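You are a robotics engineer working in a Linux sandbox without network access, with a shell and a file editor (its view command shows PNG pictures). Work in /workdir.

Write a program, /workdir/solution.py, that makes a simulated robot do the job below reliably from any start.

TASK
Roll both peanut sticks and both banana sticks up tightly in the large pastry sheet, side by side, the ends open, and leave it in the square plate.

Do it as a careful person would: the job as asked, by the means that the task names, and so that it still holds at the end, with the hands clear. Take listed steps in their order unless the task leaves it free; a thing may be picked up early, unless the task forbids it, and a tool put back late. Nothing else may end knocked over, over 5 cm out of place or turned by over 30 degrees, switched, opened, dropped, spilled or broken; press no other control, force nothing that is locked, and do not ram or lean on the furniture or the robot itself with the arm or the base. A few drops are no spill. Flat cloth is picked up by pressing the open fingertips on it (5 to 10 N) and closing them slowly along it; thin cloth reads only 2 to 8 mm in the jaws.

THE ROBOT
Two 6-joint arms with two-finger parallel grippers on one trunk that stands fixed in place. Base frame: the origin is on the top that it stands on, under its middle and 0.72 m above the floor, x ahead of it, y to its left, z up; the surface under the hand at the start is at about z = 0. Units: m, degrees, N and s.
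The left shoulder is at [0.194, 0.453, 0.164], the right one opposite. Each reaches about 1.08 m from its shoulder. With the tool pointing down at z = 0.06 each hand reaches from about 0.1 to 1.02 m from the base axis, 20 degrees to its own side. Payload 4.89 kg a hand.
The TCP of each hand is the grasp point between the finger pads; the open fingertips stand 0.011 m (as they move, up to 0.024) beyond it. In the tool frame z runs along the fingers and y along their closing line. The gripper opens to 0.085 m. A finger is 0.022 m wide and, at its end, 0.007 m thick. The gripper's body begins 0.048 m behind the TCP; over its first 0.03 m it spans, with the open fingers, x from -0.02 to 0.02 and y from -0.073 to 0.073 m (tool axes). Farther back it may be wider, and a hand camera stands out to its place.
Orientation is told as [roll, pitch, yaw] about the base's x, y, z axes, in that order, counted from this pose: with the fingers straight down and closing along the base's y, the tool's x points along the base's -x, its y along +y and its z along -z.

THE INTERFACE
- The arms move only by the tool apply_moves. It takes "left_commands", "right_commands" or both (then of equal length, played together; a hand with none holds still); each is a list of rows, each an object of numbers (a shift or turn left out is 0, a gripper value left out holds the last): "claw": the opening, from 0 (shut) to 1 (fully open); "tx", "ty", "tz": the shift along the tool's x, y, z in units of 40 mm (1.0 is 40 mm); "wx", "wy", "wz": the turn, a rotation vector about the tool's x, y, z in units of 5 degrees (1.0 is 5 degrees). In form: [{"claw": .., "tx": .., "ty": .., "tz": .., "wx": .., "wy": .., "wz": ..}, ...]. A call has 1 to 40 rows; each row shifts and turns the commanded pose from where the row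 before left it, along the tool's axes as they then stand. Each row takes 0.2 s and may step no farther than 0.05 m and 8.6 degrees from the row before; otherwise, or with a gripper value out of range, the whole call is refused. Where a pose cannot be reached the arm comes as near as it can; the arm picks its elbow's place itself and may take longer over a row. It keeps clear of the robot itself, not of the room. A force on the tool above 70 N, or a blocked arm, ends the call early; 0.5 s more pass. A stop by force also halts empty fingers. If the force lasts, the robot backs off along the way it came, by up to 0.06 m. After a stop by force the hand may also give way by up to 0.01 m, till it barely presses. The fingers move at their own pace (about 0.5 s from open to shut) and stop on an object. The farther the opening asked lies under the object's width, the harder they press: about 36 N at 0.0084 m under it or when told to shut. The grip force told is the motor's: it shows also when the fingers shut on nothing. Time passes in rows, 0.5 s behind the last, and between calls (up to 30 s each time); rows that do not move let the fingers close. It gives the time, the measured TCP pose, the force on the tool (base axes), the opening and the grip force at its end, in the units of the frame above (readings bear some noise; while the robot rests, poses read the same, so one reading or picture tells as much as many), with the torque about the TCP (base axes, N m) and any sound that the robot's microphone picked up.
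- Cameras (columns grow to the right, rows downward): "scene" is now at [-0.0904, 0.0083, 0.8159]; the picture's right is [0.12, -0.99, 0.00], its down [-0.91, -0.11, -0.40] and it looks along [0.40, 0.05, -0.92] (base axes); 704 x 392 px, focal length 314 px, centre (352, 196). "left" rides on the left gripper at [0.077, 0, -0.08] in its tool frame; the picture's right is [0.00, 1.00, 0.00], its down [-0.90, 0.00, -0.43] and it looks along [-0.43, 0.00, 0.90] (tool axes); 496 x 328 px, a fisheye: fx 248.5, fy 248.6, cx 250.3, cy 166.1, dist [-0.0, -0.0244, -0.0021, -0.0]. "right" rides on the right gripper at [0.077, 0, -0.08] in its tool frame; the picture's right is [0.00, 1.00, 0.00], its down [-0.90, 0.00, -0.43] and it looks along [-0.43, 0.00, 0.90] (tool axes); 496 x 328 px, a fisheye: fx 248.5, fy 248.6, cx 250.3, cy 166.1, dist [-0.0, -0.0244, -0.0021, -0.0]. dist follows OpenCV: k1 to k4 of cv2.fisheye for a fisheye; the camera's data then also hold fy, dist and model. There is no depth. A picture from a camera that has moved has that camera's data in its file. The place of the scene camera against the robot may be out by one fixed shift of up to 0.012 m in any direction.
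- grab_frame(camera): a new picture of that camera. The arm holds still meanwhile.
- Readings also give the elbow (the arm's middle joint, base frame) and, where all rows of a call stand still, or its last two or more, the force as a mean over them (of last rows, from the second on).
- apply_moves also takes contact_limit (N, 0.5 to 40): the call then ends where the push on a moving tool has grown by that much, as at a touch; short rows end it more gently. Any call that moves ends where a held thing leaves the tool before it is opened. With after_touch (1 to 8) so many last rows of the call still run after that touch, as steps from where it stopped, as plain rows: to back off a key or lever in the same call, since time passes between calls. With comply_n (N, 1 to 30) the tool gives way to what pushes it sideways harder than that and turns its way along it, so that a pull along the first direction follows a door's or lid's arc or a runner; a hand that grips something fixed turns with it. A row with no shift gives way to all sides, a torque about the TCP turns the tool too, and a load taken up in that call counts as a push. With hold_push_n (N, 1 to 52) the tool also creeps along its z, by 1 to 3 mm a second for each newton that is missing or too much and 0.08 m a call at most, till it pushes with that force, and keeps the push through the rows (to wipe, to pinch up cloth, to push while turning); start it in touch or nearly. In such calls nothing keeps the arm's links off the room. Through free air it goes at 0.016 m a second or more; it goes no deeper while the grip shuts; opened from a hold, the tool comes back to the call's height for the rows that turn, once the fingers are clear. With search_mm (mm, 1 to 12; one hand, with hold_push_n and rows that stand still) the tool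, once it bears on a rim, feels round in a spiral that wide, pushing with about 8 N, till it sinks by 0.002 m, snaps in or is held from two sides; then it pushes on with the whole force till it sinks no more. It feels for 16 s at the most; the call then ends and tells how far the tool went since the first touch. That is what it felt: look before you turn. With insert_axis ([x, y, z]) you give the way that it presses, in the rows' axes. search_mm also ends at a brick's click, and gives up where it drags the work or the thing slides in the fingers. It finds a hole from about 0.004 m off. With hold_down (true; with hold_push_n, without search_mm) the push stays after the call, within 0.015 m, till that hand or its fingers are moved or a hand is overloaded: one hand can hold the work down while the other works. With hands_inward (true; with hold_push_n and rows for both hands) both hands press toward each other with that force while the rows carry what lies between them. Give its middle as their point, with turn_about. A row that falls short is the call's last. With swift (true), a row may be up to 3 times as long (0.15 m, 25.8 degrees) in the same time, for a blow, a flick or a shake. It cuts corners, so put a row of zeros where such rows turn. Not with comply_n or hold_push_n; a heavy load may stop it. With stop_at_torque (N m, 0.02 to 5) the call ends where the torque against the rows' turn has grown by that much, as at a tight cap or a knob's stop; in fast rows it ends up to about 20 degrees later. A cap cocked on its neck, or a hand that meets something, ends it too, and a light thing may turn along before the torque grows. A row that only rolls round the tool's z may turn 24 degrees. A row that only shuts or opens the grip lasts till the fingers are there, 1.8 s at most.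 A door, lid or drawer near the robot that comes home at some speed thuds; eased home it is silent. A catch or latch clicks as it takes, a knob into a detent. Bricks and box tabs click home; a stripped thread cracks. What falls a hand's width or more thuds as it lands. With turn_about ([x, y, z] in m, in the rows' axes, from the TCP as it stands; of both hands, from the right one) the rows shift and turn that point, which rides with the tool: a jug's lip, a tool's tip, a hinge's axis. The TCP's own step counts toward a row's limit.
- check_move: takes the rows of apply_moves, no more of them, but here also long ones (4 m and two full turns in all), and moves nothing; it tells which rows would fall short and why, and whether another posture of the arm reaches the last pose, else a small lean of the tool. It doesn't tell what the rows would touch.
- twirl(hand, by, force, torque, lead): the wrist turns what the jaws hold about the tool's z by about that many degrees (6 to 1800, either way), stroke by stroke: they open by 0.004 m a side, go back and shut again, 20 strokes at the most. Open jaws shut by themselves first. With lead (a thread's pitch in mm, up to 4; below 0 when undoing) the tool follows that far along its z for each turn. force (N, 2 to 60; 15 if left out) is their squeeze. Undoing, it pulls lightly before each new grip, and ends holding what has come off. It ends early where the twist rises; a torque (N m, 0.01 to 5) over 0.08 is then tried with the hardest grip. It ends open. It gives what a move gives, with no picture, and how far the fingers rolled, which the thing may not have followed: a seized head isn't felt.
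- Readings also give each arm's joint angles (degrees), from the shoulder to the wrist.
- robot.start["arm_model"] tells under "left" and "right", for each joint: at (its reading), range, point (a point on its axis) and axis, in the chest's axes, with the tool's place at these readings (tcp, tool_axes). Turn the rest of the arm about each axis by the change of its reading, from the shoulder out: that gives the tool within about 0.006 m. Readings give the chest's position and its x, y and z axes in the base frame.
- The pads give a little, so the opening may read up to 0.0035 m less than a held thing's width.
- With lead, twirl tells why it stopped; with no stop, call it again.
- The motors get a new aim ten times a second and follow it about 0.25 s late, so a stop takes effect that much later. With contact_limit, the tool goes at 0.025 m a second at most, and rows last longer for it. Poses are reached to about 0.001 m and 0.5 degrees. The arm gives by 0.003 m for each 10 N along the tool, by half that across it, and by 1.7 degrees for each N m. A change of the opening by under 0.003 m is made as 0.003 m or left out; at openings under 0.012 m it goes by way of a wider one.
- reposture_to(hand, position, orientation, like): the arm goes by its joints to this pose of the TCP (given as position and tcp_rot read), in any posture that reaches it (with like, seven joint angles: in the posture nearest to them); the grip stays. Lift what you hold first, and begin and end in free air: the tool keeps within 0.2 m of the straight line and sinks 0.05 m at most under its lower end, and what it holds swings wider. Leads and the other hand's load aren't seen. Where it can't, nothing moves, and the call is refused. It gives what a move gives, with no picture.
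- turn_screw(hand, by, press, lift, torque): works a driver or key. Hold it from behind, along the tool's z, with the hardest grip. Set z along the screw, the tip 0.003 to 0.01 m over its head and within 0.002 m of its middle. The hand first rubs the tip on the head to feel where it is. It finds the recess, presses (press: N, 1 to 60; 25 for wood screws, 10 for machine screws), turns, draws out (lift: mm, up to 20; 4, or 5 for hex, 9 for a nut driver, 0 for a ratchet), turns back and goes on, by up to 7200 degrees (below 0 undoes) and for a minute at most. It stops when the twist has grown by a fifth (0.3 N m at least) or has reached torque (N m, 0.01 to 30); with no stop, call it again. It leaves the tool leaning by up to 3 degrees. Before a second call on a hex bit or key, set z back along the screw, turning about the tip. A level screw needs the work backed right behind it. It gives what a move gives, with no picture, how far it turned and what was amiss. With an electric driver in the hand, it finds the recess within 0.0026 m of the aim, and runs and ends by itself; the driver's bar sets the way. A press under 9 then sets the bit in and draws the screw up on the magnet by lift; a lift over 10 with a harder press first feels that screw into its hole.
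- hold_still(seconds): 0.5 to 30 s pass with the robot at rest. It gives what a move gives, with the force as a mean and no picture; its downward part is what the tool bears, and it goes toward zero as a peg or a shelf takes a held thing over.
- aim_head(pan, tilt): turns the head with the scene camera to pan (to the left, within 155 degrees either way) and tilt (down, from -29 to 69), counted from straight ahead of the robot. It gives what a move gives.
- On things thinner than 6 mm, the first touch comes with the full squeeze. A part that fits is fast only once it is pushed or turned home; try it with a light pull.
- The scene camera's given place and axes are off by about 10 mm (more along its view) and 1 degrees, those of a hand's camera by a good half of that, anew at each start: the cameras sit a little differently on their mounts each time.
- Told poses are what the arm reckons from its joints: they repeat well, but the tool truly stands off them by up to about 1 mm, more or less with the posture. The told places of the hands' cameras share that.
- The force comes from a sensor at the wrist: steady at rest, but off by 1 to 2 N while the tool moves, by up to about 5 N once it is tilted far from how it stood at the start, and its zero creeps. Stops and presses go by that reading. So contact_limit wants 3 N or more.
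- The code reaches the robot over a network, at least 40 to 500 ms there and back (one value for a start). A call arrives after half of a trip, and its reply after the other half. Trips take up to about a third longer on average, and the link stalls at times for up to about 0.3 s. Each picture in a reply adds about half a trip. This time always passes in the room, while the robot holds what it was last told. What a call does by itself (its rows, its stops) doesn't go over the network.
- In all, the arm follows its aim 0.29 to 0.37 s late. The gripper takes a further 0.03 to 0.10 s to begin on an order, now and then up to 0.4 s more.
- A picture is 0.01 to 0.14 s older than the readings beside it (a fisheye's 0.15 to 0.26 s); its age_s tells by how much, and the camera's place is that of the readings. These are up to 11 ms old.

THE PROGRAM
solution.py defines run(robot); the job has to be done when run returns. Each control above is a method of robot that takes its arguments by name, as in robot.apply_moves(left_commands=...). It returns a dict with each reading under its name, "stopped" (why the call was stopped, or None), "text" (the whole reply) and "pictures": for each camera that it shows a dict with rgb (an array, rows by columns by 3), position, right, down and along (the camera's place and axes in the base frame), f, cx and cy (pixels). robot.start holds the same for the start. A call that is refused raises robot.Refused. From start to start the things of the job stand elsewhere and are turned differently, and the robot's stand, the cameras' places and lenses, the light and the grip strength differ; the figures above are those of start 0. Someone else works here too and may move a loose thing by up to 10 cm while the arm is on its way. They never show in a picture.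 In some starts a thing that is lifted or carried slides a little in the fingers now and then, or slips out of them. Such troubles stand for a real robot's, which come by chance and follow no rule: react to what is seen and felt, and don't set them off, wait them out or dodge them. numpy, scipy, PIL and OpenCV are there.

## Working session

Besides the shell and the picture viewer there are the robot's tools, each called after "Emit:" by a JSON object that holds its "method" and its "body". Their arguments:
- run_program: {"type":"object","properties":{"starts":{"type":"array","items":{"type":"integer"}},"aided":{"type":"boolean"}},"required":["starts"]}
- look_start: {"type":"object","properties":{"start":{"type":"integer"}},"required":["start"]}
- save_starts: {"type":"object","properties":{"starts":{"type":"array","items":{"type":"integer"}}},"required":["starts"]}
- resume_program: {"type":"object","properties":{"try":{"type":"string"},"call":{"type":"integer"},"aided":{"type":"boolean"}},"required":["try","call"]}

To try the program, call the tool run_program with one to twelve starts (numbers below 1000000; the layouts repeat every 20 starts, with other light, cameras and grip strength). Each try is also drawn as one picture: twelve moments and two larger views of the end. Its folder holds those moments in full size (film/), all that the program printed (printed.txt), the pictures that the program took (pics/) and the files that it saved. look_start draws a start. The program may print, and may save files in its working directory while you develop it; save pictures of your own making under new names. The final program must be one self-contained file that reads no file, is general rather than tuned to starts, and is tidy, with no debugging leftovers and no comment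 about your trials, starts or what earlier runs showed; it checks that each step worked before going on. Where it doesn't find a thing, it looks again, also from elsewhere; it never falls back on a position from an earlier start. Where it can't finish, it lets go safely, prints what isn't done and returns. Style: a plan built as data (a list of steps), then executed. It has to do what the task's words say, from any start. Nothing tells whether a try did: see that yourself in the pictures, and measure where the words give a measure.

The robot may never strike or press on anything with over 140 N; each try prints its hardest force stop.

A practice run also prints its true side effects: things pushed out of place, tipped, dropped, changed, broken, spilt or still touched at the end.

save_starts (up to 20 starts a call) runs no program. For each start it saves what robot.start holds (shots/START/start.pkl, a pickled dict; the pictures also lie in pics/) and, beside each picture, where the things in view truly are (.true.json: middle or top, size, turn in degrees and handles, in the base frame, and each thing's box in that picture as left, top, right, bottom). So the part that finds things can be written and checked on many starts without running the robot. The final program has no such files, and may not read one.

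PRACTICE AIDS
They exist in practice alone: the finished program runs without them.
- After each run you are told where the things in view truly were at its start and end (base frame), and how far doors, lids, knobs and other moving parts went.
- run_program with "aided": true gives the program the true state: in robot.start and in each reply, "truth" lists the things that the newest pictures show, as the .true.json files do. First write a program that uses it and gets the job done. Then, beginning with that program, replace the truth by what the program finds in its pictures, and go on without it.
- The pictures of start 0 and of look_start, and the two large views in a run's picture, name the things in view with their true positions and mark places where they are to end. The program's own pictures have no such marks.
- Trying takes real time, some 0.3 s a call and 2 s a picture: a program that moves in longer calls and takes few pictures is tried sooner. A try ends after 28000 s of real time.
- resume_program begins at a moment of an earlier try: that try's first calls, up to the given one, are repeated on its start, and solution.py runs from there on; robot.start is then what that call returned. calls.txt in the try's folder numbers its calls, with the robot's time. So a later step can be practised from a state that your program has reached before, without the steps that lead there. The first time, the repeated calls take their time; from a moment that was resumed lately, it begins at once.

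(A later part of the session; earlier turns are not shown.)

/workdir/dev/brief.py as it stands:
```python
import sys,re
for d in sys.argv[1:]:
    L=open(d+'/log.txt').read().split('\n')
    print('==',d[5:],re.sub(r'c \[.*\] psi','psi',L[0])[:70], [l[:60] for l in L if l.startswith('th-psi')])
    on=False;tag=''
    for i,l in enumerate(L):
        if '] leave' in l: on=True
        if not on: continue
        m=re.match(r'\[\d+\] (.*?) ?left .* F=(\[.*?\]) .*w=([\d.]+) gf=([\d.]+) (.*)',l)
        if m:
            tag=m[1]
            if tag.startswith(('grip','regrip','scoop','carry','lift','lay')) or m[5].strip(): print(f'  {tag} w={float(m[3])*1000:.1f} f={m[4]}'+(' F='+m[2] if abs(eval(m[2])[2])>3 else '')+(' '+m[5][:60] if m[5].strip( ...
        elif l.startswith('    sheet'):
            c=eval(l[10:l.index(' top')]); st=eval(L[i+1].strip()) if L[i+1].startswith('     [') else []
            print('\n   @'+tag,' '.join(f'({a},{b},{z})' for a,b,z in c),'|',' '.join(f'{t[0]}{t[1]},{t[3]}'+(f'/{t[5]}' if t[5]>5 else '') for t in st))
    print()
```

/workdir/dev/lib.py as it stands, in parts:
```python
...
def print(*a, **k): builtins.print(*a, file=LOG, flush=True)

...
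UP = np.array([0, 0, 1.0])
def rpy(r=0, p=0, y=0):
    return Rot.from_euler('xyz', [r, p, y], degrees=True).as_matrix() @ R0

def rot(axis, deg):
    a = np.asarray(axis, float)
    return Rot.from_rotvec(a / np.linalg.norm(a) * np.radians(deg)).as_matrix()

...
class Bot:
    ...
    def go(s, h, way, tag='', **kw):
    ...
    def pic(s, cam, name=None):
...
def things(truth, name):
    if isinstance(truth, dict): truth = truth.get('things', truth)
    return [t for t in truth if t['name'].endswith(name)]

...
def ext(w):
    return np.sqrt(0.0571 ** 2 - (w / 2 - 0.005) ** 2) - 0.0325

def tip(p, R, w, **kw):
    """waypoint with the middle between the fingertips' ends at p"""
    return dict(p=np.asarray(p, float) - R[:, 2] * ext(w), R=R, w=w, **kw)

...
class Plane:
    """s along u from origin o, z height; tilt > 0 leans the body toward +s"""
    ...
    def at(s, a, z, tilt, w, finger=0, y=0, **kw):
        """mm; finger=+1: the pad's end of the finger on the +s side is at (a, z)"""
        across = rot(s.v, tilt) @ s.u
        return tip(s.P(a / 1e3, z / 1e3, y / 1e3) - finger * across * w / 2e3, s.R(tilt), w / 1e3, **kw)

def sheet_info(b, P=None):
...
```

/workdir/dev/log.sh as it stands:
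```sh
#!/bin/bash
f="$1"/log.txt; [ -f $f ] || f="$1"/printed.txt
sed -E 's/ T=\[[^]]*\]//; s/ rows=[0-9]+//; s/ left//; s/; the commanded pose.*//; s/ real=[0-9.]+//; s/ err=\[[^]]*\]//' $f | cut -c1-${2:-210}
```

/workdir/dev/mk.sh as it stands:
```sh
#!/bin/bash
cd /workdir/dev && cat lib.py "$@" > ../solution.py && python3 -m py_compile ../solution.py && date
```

```bash
cd /workdir; python3 dev/brief.py runs/026_start{14,15,16,17,18,19} | cut -c1-200
```

```text
== 026_start14 layout 14 psi -0.2893701634405993 a 76 D 16 ['th-psi 92.31925694975114 overhang 13.188493202863423']
  scoop w=1.7 f=26.4;
   @ (113,62,38) (115,-60,38) (198,-63,8) (197,63,8) | p101,17 p84,17 b101,33 b84,33
  grip w=33.6 f=3.2;  regrip 31.4 w=33.2 f=5.3;  lift w=33.2 f=5.3 stopped in row 6 (left hand): the held thing left the tool; ;
   @lift (127,60,176) (128,-60,176) (90,-67,27) (82,56,23) | p116,156 p99,157 b116,172 b99,174

   @turn (-65,-64,175) (-67,57,177) (-29,63,26) (-42,-58,21) | p-56,155/7 p-40,159/7 b-56,172 b-40,176
  lay w=32.8 f=5.4;
   @lay (89,-65,40) (88,57,41) (-5,60,7) (-9,-62,9) | p97,19/12 p112,24/12 b96,35/6 b112,41/6

   @release (93,-66,38) (90,56,40) (-5,60,7) (-9,-62,9) | p97,17 p114,17 b97,33 b114,33
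  scoop w=0.0 f=20.7;
   @ (93,-66,39) (90,56,40) (-3,62,8) (-8,-62,3) | p97,17 p114,17 b97,33 b114,33
  grip w=33.6 f=1.0 stopped in row 11 (left hand): the held thing left the tool;;  regrip 31.9 w=33.6 f=4.3;  regrip 31.0 w=33.6 f=7.2;  carry w=32.8 f=5.0;
   @release (19,-76,36) (-13,39,38) (68,35,4) (17,-80,4) | p-6,13 p11,13 b-3,30 b12,30

== 026_start15 layout 15 psi -16.69924423399362 a 88 D 8 ['th-psi 91.15186749155829 overhang 12.652393104411148']
  scoop w=1.2 f=44.7;
   @ (133,62,25) (131,-62,24) (198,-63,8) (197,63,8) | p111,17 p95,17 b112,33 b95,33
  grip w=32.9 f=15.1 stopped in row 11 (left hand): the held thing left the tool;;  lift w=32.4 f=14.6;
   @lift (136,63,167) (139,-60,163) (114,-61,29) (113,61,29) | p127,144 p112,146/86 b126,161/131 b113,172/135

   @turn (-54,-63,162) (-57,60,166) (-30,60,29) (-28,-64,28) | p-47,143 p-32,145/87 b-46,160/133 b-33,171/135
  lay w=32.4 f=15.2;
   @lay (77,-64,37) (76,60,39) (-1,59,6) (1,-66,7) | p84,18 p100,20/88 b86,35/133 b98,45/135

   @release (72,-66,27) (67,58,26) (-1,59,6) (0,-65,7) | p84,17 p102,17/90 b86,34/135 b105,34/135
  scoop w=1.2 f=45.3;
   @ (69,-66,29) (68,58,25) (112,57,41) (111,-65,46) | p83,17 p101,17/90 b85,34/135 b104,34/135
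  grip w=35.3 f=12.5;  carry w=34.8 f=11.4;
   @release (-16,-61,27) (-21,64,26) (15,56,39) (20,-65,41) | p-6,14/135 p10,13/180 b-5,31/89 b12,29/90

== 026_start16 layout 16 psi -5.796968619070013 a 84 D 16 ['th-psi 90.86488119080516 overhang 12.569374187480218']
  scoop w=1.2 f=42.3;
   @ (132,63,30) (130,-60,25) (198,-62,8) (198,62,8) | p108,17 p92,17 b108,33 b92,33
  grip w=34.3 f=7.0;  lift w=33.9 f=6.2;
   @lift (137,62,153) (138,-59,152) (95,-62,29) (102,63,29) | p172,17/45 p150,17/135 b123,165 b107,164

   @turn (-76,-58,153) (-68,63,159) (-37,55,29) (-38,-70,35) | p172,17/45 p149,17/135 b-55,167 b-39,165
  lay w=33.9 f=6.9;
   @lay (69,-58,22) (76,63,27) (-11,55,0) (-8,-69,3) | p172,17/45 p149,17/135 b89,36 b105,34

   @release (64,-60,9) (75,62,12) (-11,55,0) (-8,-70,1) | p172,17/45 p149,17/135 b89,17 b106,17
  scoop w=0.0 f=32.8;
   @ (64,-60,9) (75,62,12) (-11,55,0) (-8,-70,1) | p172,17/45 p149,17/135 b89,17 b106,17
  grip w=34.7 f=3.8;  regrip 32.3 w=31.6 f=0.1;  regrip 30.8 w=30.8 f=0.2;  regrip 29.3 w=29.6 f=0.1;  carry w=29.6 f=0.1;
   @release (32,-236,17) (127,-315,24) (182,-237,0) (82,-161,0) | p24,17/45 p38,17/135 b69,33 b67,17/90

== 026_start17 layout 17 psi -2.313722497824218 a 80 D 8 ['th-psi 92.89391309141789 overhang 12.134359205755395']
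  scoop w=1.6 f=30.7;
   @ (120,62,38) (121,-62,38) (198,-63,8) (197,63,8) | p104,17 p88,17 b104,33 b88,33
  grip w=34.1 f=8.5;  lift w=33.5 f=7.5;
   @lift (137,57,168) (133,-62,168) (97,-62,25) (95,62,25) | p119,149 p103,150 b119,166/7 b103,169/7
  turn w=32.0 f=0.0 stopped in row 18 (left hand): the held thing left the tool;;
   @turn (12,-57,25) (23,53,8) (57,59,11) (83,-62,8) | p51,16/180 p110,17/135 b18,16/90 b35,22/46
  lay w=34.1 f=0.0 F=[0.5, -1.4, 5.4];
   @lay (20,-54,21) (35,55,13) (56,59,8) (85,-62,8) | p51,16/180 p123,17/134 b18,16/90 b35,22/46

   @release (21,-54,20) (34,54,12) (56,59,8) (85,-62,8) | p51,16/180 p144,17/135 b18,16/90 b35,22/46
  scoop w=2.1 f=3.6 F=[-1.6, -1.0, 11.0];
   @ (46,-49,29) (97,42,11) (85,59,11) (91,-64,8) | p68,16/180 p145,17/135 b21,14/88 b49,16
  grip w=33.3 f=0.0;  regrip 31.9 w=32.0 f=0.2;  regrip 30.4 w=29.9 f=0.1;  regrip 28.9 w=29.1 f=0.4;  carry w=29.1 f=0.1;
   @release (73,-224,34) (113,-312,9) (136,-307,11) (32,-240,8) | p103,17/135 p47,16/180 b117,14/88 b96,16

== 026_start18 layout 18 psi -5.796968619070011 a 92 D 16 ['th-psi 87.21605040762654 overhang 13.306180365505638']
  scoop w=1.6 f=24.7;
   @ (132,61,14) (135,-60,15) (198,-63,8) (198,63,8) | p117,17 p100,17 b117,33 b100,33
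  grip w=34.6 f=9.6;  lift w=34.6 f=9.8;
   @lift (142,63,138) (143,-59,137) (104,-65,30) (112,60,26) | p130,139 p114,141 b131,157 b115,158

   @turn (-74,-59,137) (-67,62,141) (-24,53,25) (-36,-70,30) | p-55,138 p-39,141/6 b-55,156 b-39,157
  lay w=34.6 f=9.1;
   @lay (62,-59,15) (68,63,21) (-4,55,4) (0,-70,7) | p80,17 p97,20 b81,35 b97,36

   @release (65,-59,14) (66,63,21) (-4,55,4) (0,-70,7) | p80,17 p97,17 b81,33 b97,33
  scoop w=1.6 f=25.7;
   @ (70,-60,13) (67,63,20) (107,57,45) (107,-66,41) | p80,17 p97,17 b81,33 b97,33
  grip w=35.2 f=4.6;  regrip 32.6 w=34.9 f=6.8;  carry w=34.9 f=6.9;
   @release (-17,-60,14) (-21,63,14) (7,58,43) (13,-65,37) | p-10,13 p7,13 b-9,29 b7,29

== 026_start19 layout 19 psi 2.8912695962205652 a 72 D 8 ['th-psi 92.47356492521641 overhang 13.643130415232696']
  scoop w=1.5 f=24.8;
   @ (101,63,41) (105,-60,39) (198,-62,8) (198,62,8) | p96,17 p79,17 b96,33 b79,33
  grip w=33.7 f=4.6;  regrip 31.8 w=33.7 f=4.0;  regrip 31.0 w=34.0 f=5.4;  lift w=34.0 f=6.4;
   @lift (110,64,200) (113,-59,198) (100,-58,20) (100,67,25) | p112,161/17 p97,166/17 b112,178/8 b96,184/8

   @turn (-40,-66,206) (-46,56,204) (-35,58,21) (-31,-68,23) | p-47,161/18 p-32,168/18 b-48,178/8 b-32,186/8
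  lay w=33.3 f=3.6;
   @lay (110,-68,66) (105,56,68) (-16,59,0) (-14,-66,0) | p100,17/9 p115,27/18 b99,36 b115,44/18

   @release (124,-59,20) (138,59,30) (-15,59,0) (-14,-66,0) | p100,17 p118,17 b101,33 b119,33
  scoop w=0.0 f=20.7;
   @ (124,-59,20) (138,59,30) (-15,59,0) (-14,-66,0) | p100,17 p118,17 b101,33 b119,33
  grip w=34.0 f=0.4;  regrip 31.9 w=32.6 f=0.4;  regrip 30.4 w=32.6 f=4.1;  regrip 29.4 w=31.8 f=6.3;  carry w=31.8 f=6.5;
   @release (17,-266,18) (107,-343,29) (189,-206,0) (80,-145,0) | p-9,12 p8,12 b-9,29 b8,29
```

```bash
cd /workdir; cat > dev/e22.py <<'EOF'
def run(robot):
    b = Bot(robot)
    def frame():
        b.pic('left')
        C = np.array(things(b.seen, 'sheet')[0]['own_corners']); o = np.argsort(C[:, 1])
        eA = C[o[:2]].mean(0); eB = C[o[2:]].mean(0); u = eA - eB
        return Plane(eB, np.degrees(np.arctan2(u[1], u[0])), cam=90)
    def look(n):
        b.pic('left', 'l' + n); sheet_info(b, P)
    P = frame()
    for i, (t0, push, w) in enumerate([(-3, 3, 22), (-3, 6, 22), (-1, 3, 22), (-6, 4, 22), (-2, 10, 22)]):
        print('TRIAL', i, t0, push)
        b.go('left', [P.at(-4, 60, t0, w, -1), P.at(-4, 14, t0, w, -1), P.at(-4, 9.5, t0, w, -1, step=0.003)], 'down')
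        b.go('left', [dict(n=2)], 'press', hold_push_n=3)
        p, R = b.cmd['left']
        b.go('left', [dict(p=p + P.u * (4 + push + 1) / 1e3, n=4)], 'push', hold_push_n=3)
        look(f'{i}a')
        p, R = b.cmd['left']
        q = p + R[:, 2] * ext(w / 1e3) - rot(P.v, t0) @ P.u * w / 2e3
        s, z = (q - P.o) @ P.u * 1e3, q[2] * 1e3
        print('pad at', s, z)
        b.go('left', [P.at(s + ds, z + dz, t, w, -1, n=1) for ds, dz, t in ((0, 2, t0 - 2), (0.5, 4.5, -10), (1, 7, -17), (2, 9, -23))], 'rise')
        look(f'{i}b')
        b.go('left', [P.at(s + ds, z + dz, t, w, -1, n=1) for ds, dz, t in ((5, 12, -30), (9, 14, -35))] + [P.at(s + 10, z + 14, -35, x, -1, n=1) for x in (16, 10, 5, 0, 0)], 'shut')
        look(f'{i}c')
        b.go('left', [P.at(s + 10, z + 14, -35, 22, -1, n=2), P.at(-8, z + 8, -25, 22, -1, n=3), P.at(20, 80, 0, 40)], 'reset')
        P = frame(); sheet_info(b, P)
    # ruck across, then the plain scoop
    R = rpy(0, 0, P.yaw)
    q = P.P(0.014, 0.008)
    b.go('left', [tip(q + UP * 0.07, R, 0.05), tip(q + UP * 0.006, R, 0.05, step=0.03), tip(q + UP * 0.0005, R, 0.05, step=0.003)], 'down')
    b.go('left', [dict(n=2)], 'press', hold_push_n=6)
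    b.go('left', [dict(w0=0.05, w=0.034, n=4)], 'gather', hold_push_n=6)
    look('5a')
    b.go('left', [tip(q + UP * 0.04, R, 0.034, step=0.02), P.at(-6, 40, -20, 22, -1)], 'up')
    look('5b')
    b.go('left', [P.at(-6, 11, -20, 22, -1, step=0.01)] + [P.at(s, z + 8.5, t, 22, -1, n=n) for s, z, t, n in [(2, 2.4, -20, 3), (2.5, 6, -23, 1), (3.5, 10, -27, 1), (7, 14, -31, 1), (11, 16, -35, 1)]] + [P.at(12, 24, -35, x, -1, n=1) for x in (16, 10, 5, 0, 0)], 'scoop')
    look('5c')
EOF
dev/mk.sh e22.py
```

```text
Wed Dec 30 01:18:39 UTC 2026
```

Emit:
{"method": "resume_program", "body": {"try": "024_start6", "call": 35, "aided": true}}

```text
start 6: the program ran to its end; ended at 125 s after 59 calls; force stops 0; side effects: none; picture: runs/027_start6/film.png
truly, at the start (base frame, m): plate top [0.48, -0.201, 0.004], turned 90.0 degrees; large pastry sheet middle [0.244, 0.005, 0.008], its own corners [[0.154, 0.081, 0.008], [0.137, -0.043, 0.008], [0.333, -0.071, 0.008], [0.35, 0.053, 0.008]], 100% lying open; peanut stick middle [0.243, 0.294, 0.012], turned 0.0 degrees; peanut stick middle [0.243, 0.253, 0.012], turned 0.0 degrees; banana stick middle [0.243, 0.212, 0.012], turned 0.0 degrees; banana stick middle [0.243, 0.171, 0.012], turned 0.0 degrees; wide bowl middle [0.462, 0.023, 0.041], turned 90.0 degrees; pastry wrapper middle [0.462, 0.014, 0.01], its own corners [[0.491, 0.004, 0.012], [0.475, 0.04, 0.008], [0.436, 0.027, 0.006], [0.453, -0.016, 0.01]], 100% lying open; pastry wrapper middle [0.483, 0.01, 0.011], its own corners [[0.51, -0.009, 0.022], [0.496, 0.035, 0.009], [0.455, 0.027, 0.008], [0.466, -0.011, 0.01]], 100% lying open; pastry wrapper middle [0.469, 0.016, 0.01], its own corners [[0.505, 0.012, 0.014], [0.477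, 0.047, 0.006], [0.435, 0.021, 0.006], [0.457, -0.016, 0.01]], 100% lying open; pastry wrapper middle [0.498, 0.038, 0.01], its own corners [[0.517, 0.018, 0.02], [0.508, 0.061, 0.027], [0.481, 0.057, 0.004], [0.481, 0.012, 0.004]], 93% lying open; pastry wrapper middle [0.48, 0.016, 0.009], its own corners [[0.514, -0.002, 0.023], [0.493, 0.041, 0.008], [0.448, 0.034, 0.006], [0.462, -0.008, 0.008]], 100% lying open; pastry wrapper middle [0.462, 0.018, 0.009], its own corners [[0.487, 0.001, 0.011], [0.484, 0.044, 0.006], [0.439, 0.032, 0.006], [0.437, -0.007, 0.006]], 100% lying open; pastry wrapper middle [0.484, 0.023, 0.008], its own corners [[0.517, 0.007, 0.022], [0.499, 0.046, 0.011], [0.452, 0.038, 0.006], [0.464, -0.001, 0.008]], 100% lying open; pastry wrapper middle [0.466, 0.003, 0.009], its own corners [[0.494, -0.014, 0.015], [0.487, 0.025, 0.008], [0.439, 0.019, 0.005], [0.443, -0.019, 0.01]], 100% lying open; pastry wrapper middle [0.481, 0.027, 0.007], its own corners [[0.516, 0.016, 0.02], [0.495, 0.056, 0.012], [0.445, 0.035, 0.005], [0.463, 0.0, 0.008]], 100% lying open
truly, at the end (base frame, m): plate top [0.48, -0.201, 0.004], turned 90.0 degrees; large pastry sheet middle [0.242, -0.014, 0.009], its own corners [[0.167, -0.102, 0.005], [0.291, -0.119, 0.006], [0.31, 0.079, 0.008], [0.203, 0.091, 0.009]], 97% lying open; peanut stick middle [0.242, -0.015, 0.017], turned -8.0 degrees; peanut stick middle [0.238, -0.031, 0.017], turned -8.0 degrees; banana stick middle [0.242, -0.015, 0.033], turned -8.0 degrees; banana stick middle [0.238, -0.031, 0.033], turned -8.0 degrees; rolling board middle [0.244, 0.005, 0.004], turned -98.0 degrees; filling tray middle [0.243, 0.232, 0.006], turned -90.0 degrees; wide bowl middle [0.462, 0.023, 0.041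], turned 90.0 degrees; pastry wrapper middle [0.462, 0.014, 0.01], its own corners [[0.491, 0.004, 0.012], [0.475, 0.04, 0.008], [0.436, 0.027, 0.006], [0.453, -0.016, 0.01]], 100% lying open; pastry wrapper middle [0.469, 0.016, 0.01], its own corners [[0.505, 0.012, 0.014], [0.477, 0.047, 0.006], [0.435, 0.021, 0.006], [0.457, -0.016, 0.01]], 100% lying open; pastry wrapper middle [0.466, 0.003, 0.009], its own corners [[0.494, -0.014, 0.015], [0.487, 0.025, 0.008], [0.439, 0.019, 0.005], [0.443, -0.019, 0.01]], 100% lying open; ribbed bowl middle [0.47, 0.179, 0.041], turned 90.0 degrees; pastry wrapper middle [0.481, 0.027, 0.007], its own corners [[0.516, 0.016, 0.02], [0.495, 0.056, 0.012], [0.445, 0.035, 0.005], [0.463, 0.0, 0.008]], 100% lying open; pastry wrapper middle [0.484, 0.023, 0.008], its own corners [[0.517, 0.007, 0.022], [0.499, 0.046, 0.011], [0.452, 0.038, 0.006], [0.464, -0.001, 0.008]], 100% lying open; pastry wrapper middle [0.483, 0.01, 0.011], its own corners [[0.51, -0.009, 0.022], [0.496, 0.035, 0.009], [0.455, 0.027, 0.008], [0.466, -0.011, 0.01]], 100% lying open
```

```bash
cd /workdir && ls runs | tail -5 && dev/log.sh runs/027_start6 200 | head -120 && ls runs/027_start6/*
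```

```text
026_start18
026_start19
026_start4
026_start7
027_start6
TRIAL 0 -3 3
[2] down t=58.5 p=[0.2544 0.0793 0.0337] rot=[-3.1, 0.0, -7.5] F=[0.2, 0.0, 0.0] w=0.0224 gf=0.1 
[3] press t=59.6 p=[0.2545 0.0794 0.0328] rot=[-3.1, 0.0, -7.5] F=[-0.3, 0.1, 3.4] w=0.0224 gf=0.3 
[4] push t=61.1 p=[0.2533 0.0715 0.0329] rot=[-3.0, -0.1, -7.6] F=[1.4, 2.5, 2.6] w=0.0228 gf=0.9 
    sheet [[197, -63, 5], [198, 63, 6], [0, 63, 8], [0, -62, 8]] top 0.008 open 1.0
     [('p', 101, 0, 17, -8.0, 0), ('p', 118, -2, 17, -8.0, 0), ('b', 101, 0, 33, -8.0, 0), ('b', 118, -2, 33, -8.0, 0)]
pad at 4.388003741258296 8.073733082353854
[6] rise t=62.7 p=[0.2542 0.0783 0.0434] rot=[-23.4, 0.0, -7.6] F=[1.8, 0.4, 0.0] w=0.0224 gf=0.0 
    sheet [[197, -63, 5], [198, 63, 6], [0, 63, 8], [1, -61, 15]] top 0.015 open 1.0
     [('p', 101, 0, 17, -8.0, 0), ('p', 118, -2, 17, -8.0, 0), ('b', 101, 0, 33, -8.0, 0), ('b', 118, -2, 33, -8.0, 0)]
[8] shut t=64.8 p=[0.2547 0.0843 0.0415] rot=[-35.1, 0.0, -7.5] F=[2.4, 0.1, 0.0] w=0.0 gf=19.1 
    sheet [[197, -63, 5], [198, 63, 6], [0, 63, 8], [1, -61, 15]] top 0.015 open 1.0
     [('p', 101, 0, 17, -8.0, 0), ('p', 118, -2, 17, -8.0, 0), ('b', 101, 0, 33, -8.0, 0), ('b', 118, -2, 33, -8.0, 0)]
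[10] reset t=67.4 p=[0.2525 0.0659 0.1028] rot=[-0.1, 0.2, -7.4] F=[0.8, 0.8, -1.5] w=0.04 gf=0.0 
    sheet [[197, -63, 5], [197, 63, 6], [0, 62, 8], [0, -62, 15]] top 0.015 open 1.0
     [('p', 101, 0, 17, -8.0, 0), ('p', 117, -2, 17, -8.0, 0), ('b', 101, 0, 33, -8.0, 0), ('b', 117, -2, 33, -8.0, 0)]
TRIAL 1 -3 6
[12] down t=69.2 p=[0.255  0.0798 0.0341] rot=[-3.0, 0.2, -7.5] F=[1.2, 0.1, 0.1] w=0.022 gf=0.1 
[13] press t=70.3 p=[0.2549 0.0799 0.033 ] rot=[-3.0, 0.2, -7.5] F=[0.3, 0.0, 2.9] w=0.022 gf=0.1 
[14] push t=71.8 p=[0.253  0.0695 0.0328] rot=[-3.0, 0.2, -7.5] F=[1.0, 0.5, -0.7] w=0.022 gf=0.0 
    sheet [[197, -63, 5], [197, 63, 6], [1, 59, 21], [1, -61, 20]] top 0.021 open 1.0
     [('p', 101, 0, 17, -8.0, 0), ('p', 117, -2, 17, -8.0, 0), ('b', 101, 0, 33, -8.0, 0), ('b', 117, -2, 33, -8.0, 0)]
pad at 5.981650192344517 7.973843889579306
[16] rise t=73.4 p=[0.2546 0.0757 0.0439] rot=[-23.2, -0.4, -8.0] F=[1.9, 0.1, -0.8] w=0.022 gf=0.0 
    sheet [[197, -63, 5], [197, 63, 6], [0, 61, 14], [0, -62, 16]] top 0.016 open 1.0
     [('p', 101, 0, 17, -8.0, 0), ('p', 117, -2, 17, -8.0, 0), ('b', 101, 0, 33, -8.0, 0), ('b', 117, -2, 33, -8.0, 0)]
[18] shut t=75.6 p=[0.2556 0.0835 0.0416] rot=[-35.2, 0.2, -7.4] F=[2.8, 0.1, -0.2] w=0.0 gf=19.8 
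    sheet [[197, -63, 5], [197, 63, 6], [0, 61, 14], [0, -62, 16]] top 0.016 open 1.0
     [('p', 101, 0, 17, -8.0, 0), ('p', 117, -2, 17, -8.0, 0), ('b', 101, 0, 33, -8.0, 0), ('b', 117, -2, 33, -8.0, 0)]
[20] reset t=78.2 p=[0.2533 0.0653 0.102 ] rot=[-0.1, 0.4, -7.5] F=[0.7, 0.5, -0.6] w=0.04 gf=0.0 
    sheet [[197, -63, 5], [197, 63, 6], [0, 62, 14], [0, -62, 16]] top 0.016 open 1.0
     [('p', 101, 0, 17, -8.0, 0), ('p', 117, -2, 17, -8.0, 0), ('b', 101, 0, 33, -8.0, 0), ('b', 117, -2, 33, -8.0, 0)]
TRIAL 2 -1 3
[22] down t=79.9 p=[0.2541 0.079  0.0337] rot=[-1.0, 0.4, -7.5] F=[0.4, 0.4, 0.0] w=0.022 gf=0.0 
[23] press t=81.0 p=[0.2542 0.0787 0.033 ] rot=[-1.1, 0.4, -7.5] F=[-3.4, 1.8, 10.5] w=0.022 gf=0.1 
[24] push t=82.5 p=[0.253  0.0716 0.0323] rot=[-0.9, 0.4, -7.4] F=[0.4, 3.3, 3.4] w=0.0224 gf=0.0 
    sheet [[197, -63, 5], [197, 63, 6], [0, 61, 9], [1, -60, 19]] top 0.019 open 1.0
     [('p', 101, 0, 17, -8.0, 0), ('p', 117, -2, 17, -8.0, 0), ('b', 101, 0, 33, -8.0, 0), ('b', 117, -2, 33, -8.0, 0)]
pad at 2.9303370637747608 7.827722520436632
[26] rise t=84.1 p=[0.2544 0.0779 0.0433] rot=[-22.9, -0.3, -7.5] F=[1.8, 0.6, -0.5] w=0.022 gf=0.2 
    sheet [[197, -63, 5], [197, 63, 6], [0, 62, 9], [0, -62, 16]] top 0.016 open 1.0
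     [('p', 101, 0, 17, -8.0, 0), ('p', 117, -2, 17, -8.0, 0), ('b', 101, 0, 33, -8.0, 0), ('b', 117, -2, 33, -8.0, 0)]
[28] shut t=86.3 p=[0.2549 0.0874 0.0417] rot=[-35.3, 0.3, -7.5] F=[2.4, 0.6, 0.0] w=0.0 gf=19.5 
    sheet [[197, -63, 5], [197, 63, 6], [0, 62, 9], [0, -62, 16]] top 0.016 open 1.0
     [('p', 101, 0, 17, -8.0, 0), ('p', 117, -2, 17, -8.0, 0), ('b', 101, 0, 33, -8.0, 0), ('b', 117, -2, 33, -8.0, 0)]
[30] reset t=88.9 p=[0.2522 0.0649 0.1028] rot=[0.1, -0.4, -7.8] F=[0.9, 0.0, -1.1] w=0.04 gf=0.1 
    sheet [[197, -63, 5], [197, 63, 6], [0, 62, 9], [0, -62, 16]] top 0.016 open 1.0
     [('p', 101, 0, 17, -8.0, 0), ('p', 117, -2, 17, -8.0, 0), ('b', 101, 0, 33, -8.0, 0), ('b', 117, -2, 33, -8.0, 0)]
TRIAL 3 -6 4
[32] down t=90.7 p=[0.2548 0.08   0.0344] rot=[-5.6, -0.2, -7.9] F=[0.9, -0.6, 0.1] w=0.022 gf=0.1 
[33] press t=91.7 p=[0.2545 0.0801 0.0334] rot=[-5.6, -0.2, -7.9] F=[0.1, 0.0, 2.7] w=0.022 gf=0.0 
[34] push t=93.2 p=[0.2535 0.0717 0.0334] rot=[-5.4, -0.1, -7.9] F=[0.4, 3.2, 2.3] w=0.0228 gf=1.5 
    sheet [[197, -63, 5], [197, 63, 6], [0, 62, 9], [0, -62, 16]] top 0.016 open 1.0
     [('p', 101, 0, 17, -8.0, 0), ('p', 117, -2, 17, -8.0, 0), ('b', 101, 0, 33, -8.0, 0), ('b', 117, -2, 33, -8.0, 0)]
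pad at 4.727443984280814 8.074107923332472
[36] rise t=94.8 p=[0.2539 0.0772 0.0437] rot=[-23.5, -0.3, -7.5] F=[1.6, -0.1, -0.5] w=0.022 gf=0.0 
    sheet [[197, -63, 5], [197, 63, 6], [0, 62, 9], [0, -62, 16]] top 0.016 open 1.0
     [('p', 101, 0, 17, -8.0, 0), ('p', 117, -2, 17, -8.0, 0), ('b', 101, 0, 33, -8.0, 0), ('b', 117, -2, 33, -8.0, 0)]
[38] shut t=97.0 p=[0.2545 0.084  0.0412] rot=[-35.5, -0.3, -7.5] F=[2.2, -0.6, 0.1] w=0.0 gf=19.6 
    sheet [[197, -63, 5], [197, 63, 6], [0, 62, 9], [0, -62, 16]] top 0.016 open 1.0
     [('p', 101, 0, 17, -8.0, 0), ('p', 117, -2, 17, -8.0, 0), ('b', 101, 0, 33, -8.0, 0), ('b', 117, -2, 33, -8.0, 0)]
[40] reset t=99.6 p=[0.2525 0.0651 0.1025] rot=[0.1, 0.2, -7.5] F=[1.2, -0.2, -1.0] w=0.04 gf=0.1 
    sheet [[197, -63, 5], [197, 63, 6], [0, 62, 9], [0, -62, 16]] top 0.016 open 1.0
     [('p', 101, 0, 17, -8.0, 0), ('p', 117, -2, 17, -8.0, 0), ('b', 101, 0, 33, -8.0, 0), ('b', 117, -2, 33, -8.0, 0)]
TRIAL 4 -2 10
[42] down t=101.4 p=[0.2546 0.0788 0.0344] rot=[-1.7, 0.3, -7.6] F=[1.1, 0.3, -0.4] w=0.022 gf=0.0 
[43] press t=102.5 p=[0.2546 0.0786 0.0329] rot=[-1.8, 0.3, -7.5] F=[0.5, -0.7, 0.5] w=0.022 gf=0.1 
[44] push t=104.0 p=[0.2527 0.0639 0.0329] rot=[-1.7, 0.3, -7.6] F=[0.4, 0.7, 0.4] w=0.022 gf=0.0 
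    sheet [[197, -63, 5], [197, 63, 6], [0, 61, 11], [3, -59, 22]] top 0.022 open 1.0
     [('p', 101, 0, 17, -8.0, 0), ('p', 117, -2, 17, -8.0, 0), ('b', 101, 0, 33, -8.0, 0), ('b', 117, -2, 33, -8.0, 0)]
pad at 10.946112695831433 8.243238015058981
[46] rise t=105.6 p=[0.2532 0.0715 0.0435] rot=[-23.4, -0.4, -7.6] F=[1.5, -0.1, -1.4] w=0.022 gf=0.1 
    sheet [[197, -63, 5], [197, 63, 6], [2, 61, 21], [6, -61, 28]] top 0.028 open 0.99
     [('p', 101, 0, 17, -8.0, 0), ('p', 117, -2, 17, -8.0, 0), ('b', 101, 0, 33, -8.0, 0), ('b', 117, -2, 33, -8.0, 0)]
[48] shut t=107.8 p=[0.2532 0.078  0.041 ] rot=[-35.5, -0.2, -7.6] F=[2.6, 0.2, -0.7] w=0.0016 gf=23.9 
    sheet [[197, -63, 5], [197, 63, 6], [6, 57, 34], [11, -60, 31]] top 0.034 open 0.96
     [('p', 101, 0, 17, -8.0, 0), ('p', 117, -2, 17, -8.0, 0), ('b', 101, 0, 33, -8.0, 0), ('b', 117, -2, 33, -8.0, 0)]
[50] reset t=110.3 p=[0.2519 0.0654 0.1016] rot=[-0.4, 0.0, -7.5] F=[0.7, 0.2, -0.7] w=0.0404 gf=0.0 
    sheet [[196, -63, 5], [196, 63, 6], [-1, 60, 14], [1, -60, 21]] top 0.021 open 1.0
     [('p', 100, 0, 17, -8.0, 0), ('p', 116, -2, 17, -8.0, 0), ('b', 100, 0, 33, -8.0, 0), ('b', 116, -2, 33, -8.0, 0)]
[52] down t=114.5 p=[0.253  0.0705 0.0303] rot=[-0.1, 0.1, -97.4] F=[0.3, 0.2, 0.7] w=0.0504 gf=0.2 
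[53] press t=115.6 p=[0.2533 0.0704 0.03  ] rot=[-0.1, 0.1, -97.4] F=[0.3, 1.7, 8.0] w=0.0512 gf=1.5 
[54] gather t=117.7 p=[0.2538 0.0699 0.0322] rot=[0.4, 0.3, -97.4] F=[0.4, 0.5, 8.3] w=0.0336 gf=0.1 
    sheet [[196, -63, 5], [196, 63, 6], [-2, 54, 8], [-1, -51, 8]] top 0.023 open 0.96
     [('p', 100, 0, 17, -8.0, 0), ('p', 116, -2, 17, -8.0, 0), ('b', 100, 0, 33, -8.0, 0), ('b', 116, -2, 33, -8.0, 0)]
[56] up t=121.3 p=[0.2555 0.0884 0.0644] rot=[-20.0, 0.3, -7.8] F=[1.3, -0.3, -0.9] w=0.0216 gf=0.0 
    sheet [[196, -63, 5], [196, 63, 6], [-2, 55, 8], [0, -52, 9]] top 0.023 open 0.97
     [('p', 100, 0, 17, -8.0, 0), ('p', 116, -2, 17, -8.0, 0), ('b', 100, 0, 33, -8.0, 0), ('b', 116, -2, 33, -8.0, 0)]
[58] scoop t=125.1 p=[0.2549 0.0864 0.0439] rot=[-35.2, 0.1, -7.6] F=[2.1, -0.1, 0.2] w=0.0 gf=17.4 
    sheet [[196, -63, 5], [196, 63, 6], [-2, 55, 8], [0, -52, 9]] top 0.021 open 0.97
     [('p', 100, 0, 17, -8.0, 0), ('p', 116, -2, 17, -8.0, 0), ('b', 100, 0, 33, -8.0, 0), ('b', 116, -2, 33, -8.0, 0)]
runs/027_start6/calls.txt
runs/027_start6/film.png
runs/027_start6/l0a.pkl
runs/027_start6/l0a.png
runs/027_start6/l0b.pkl
runs/027_start6/l0b.png
runs/027_start6/l0c.pkl
runs/027_start6/l0c.png
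runs/027_start6/l1a.pkl
runs/027_start6/l1a.png
runs/027_start6/l1b.pkl
runs/027_start6/l1b.png
runs/027_start6/l1c.pkl
runs/027_start6/l1c.png
runs/027_start6/l2a.pkl
runs/027_start6/l2a.png
runs/027_start6/l2b.pkl
runs/027_start6/l2b.png
runs/027_start6/l2c.pkl
runs/027_start6/l2c.png
runs/027_start6/l3a.pkl
runs/027_start6/l3a.png
runs/027_start6/l3b.pkl
runs/027_start6/l3b.png
runs/027_start6/l3c.pkl
runs/027_start6/l3c.png
runs/027_start6/l4a.pkl
runs/027_start6/l4a.png
runs/027_start6/l4b.pkl
runs/027_start6/l4b.png
runs/027_start6/l4c.pkl
runs/027_start6/l4c.png
runs/027_start6/l5a.pkl
runs/027_start6/l5a.png
runs/027_start6/l5b.pkl
runs/027_start6/l5b.png
runs/027_start6/l5c.pkl
runs/027_start6/l5c.png
runs/027_start6/log.txt
runs/027_start6/printed.txt
runs/027_start6/solution.py

runs/027_start6/film:
00_54s.png
01_60s.png
02_65s.png
03_76s.png
04_81s.png
05_86s.png
06_92s.png
07_97s.png
08_102s.png
09_118s.png
10_125s.png
11_125s.png

runs/027_start6/pics:
046_left.json
046_left.png
051_left.json
051_left.png
053_left.json
053_left.png
056_left.json
056_left.png
058_left.json
058_left.png
063_left.json
063_left.png
065_left.json
065_left.png
068_left.json
068_left.png
070_left.json
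070_left.png
075_left.json
075_left.png
077_left.json
077_left.png
080_left.json
080_left.png
082_left.json
082_left.png
087_left.json
087_left.png
089_left.json
089_left.png
092_left.json
092_left.png
094_left.json
094_left.png
099_left.json
099_left.png
101_left.json
101_left.png
103_left.json
103_left.png
106_left.json
106_left.png
111_left.json
111_left.png
113_left.json
113_left.png
116_left.json
116_left.png
```

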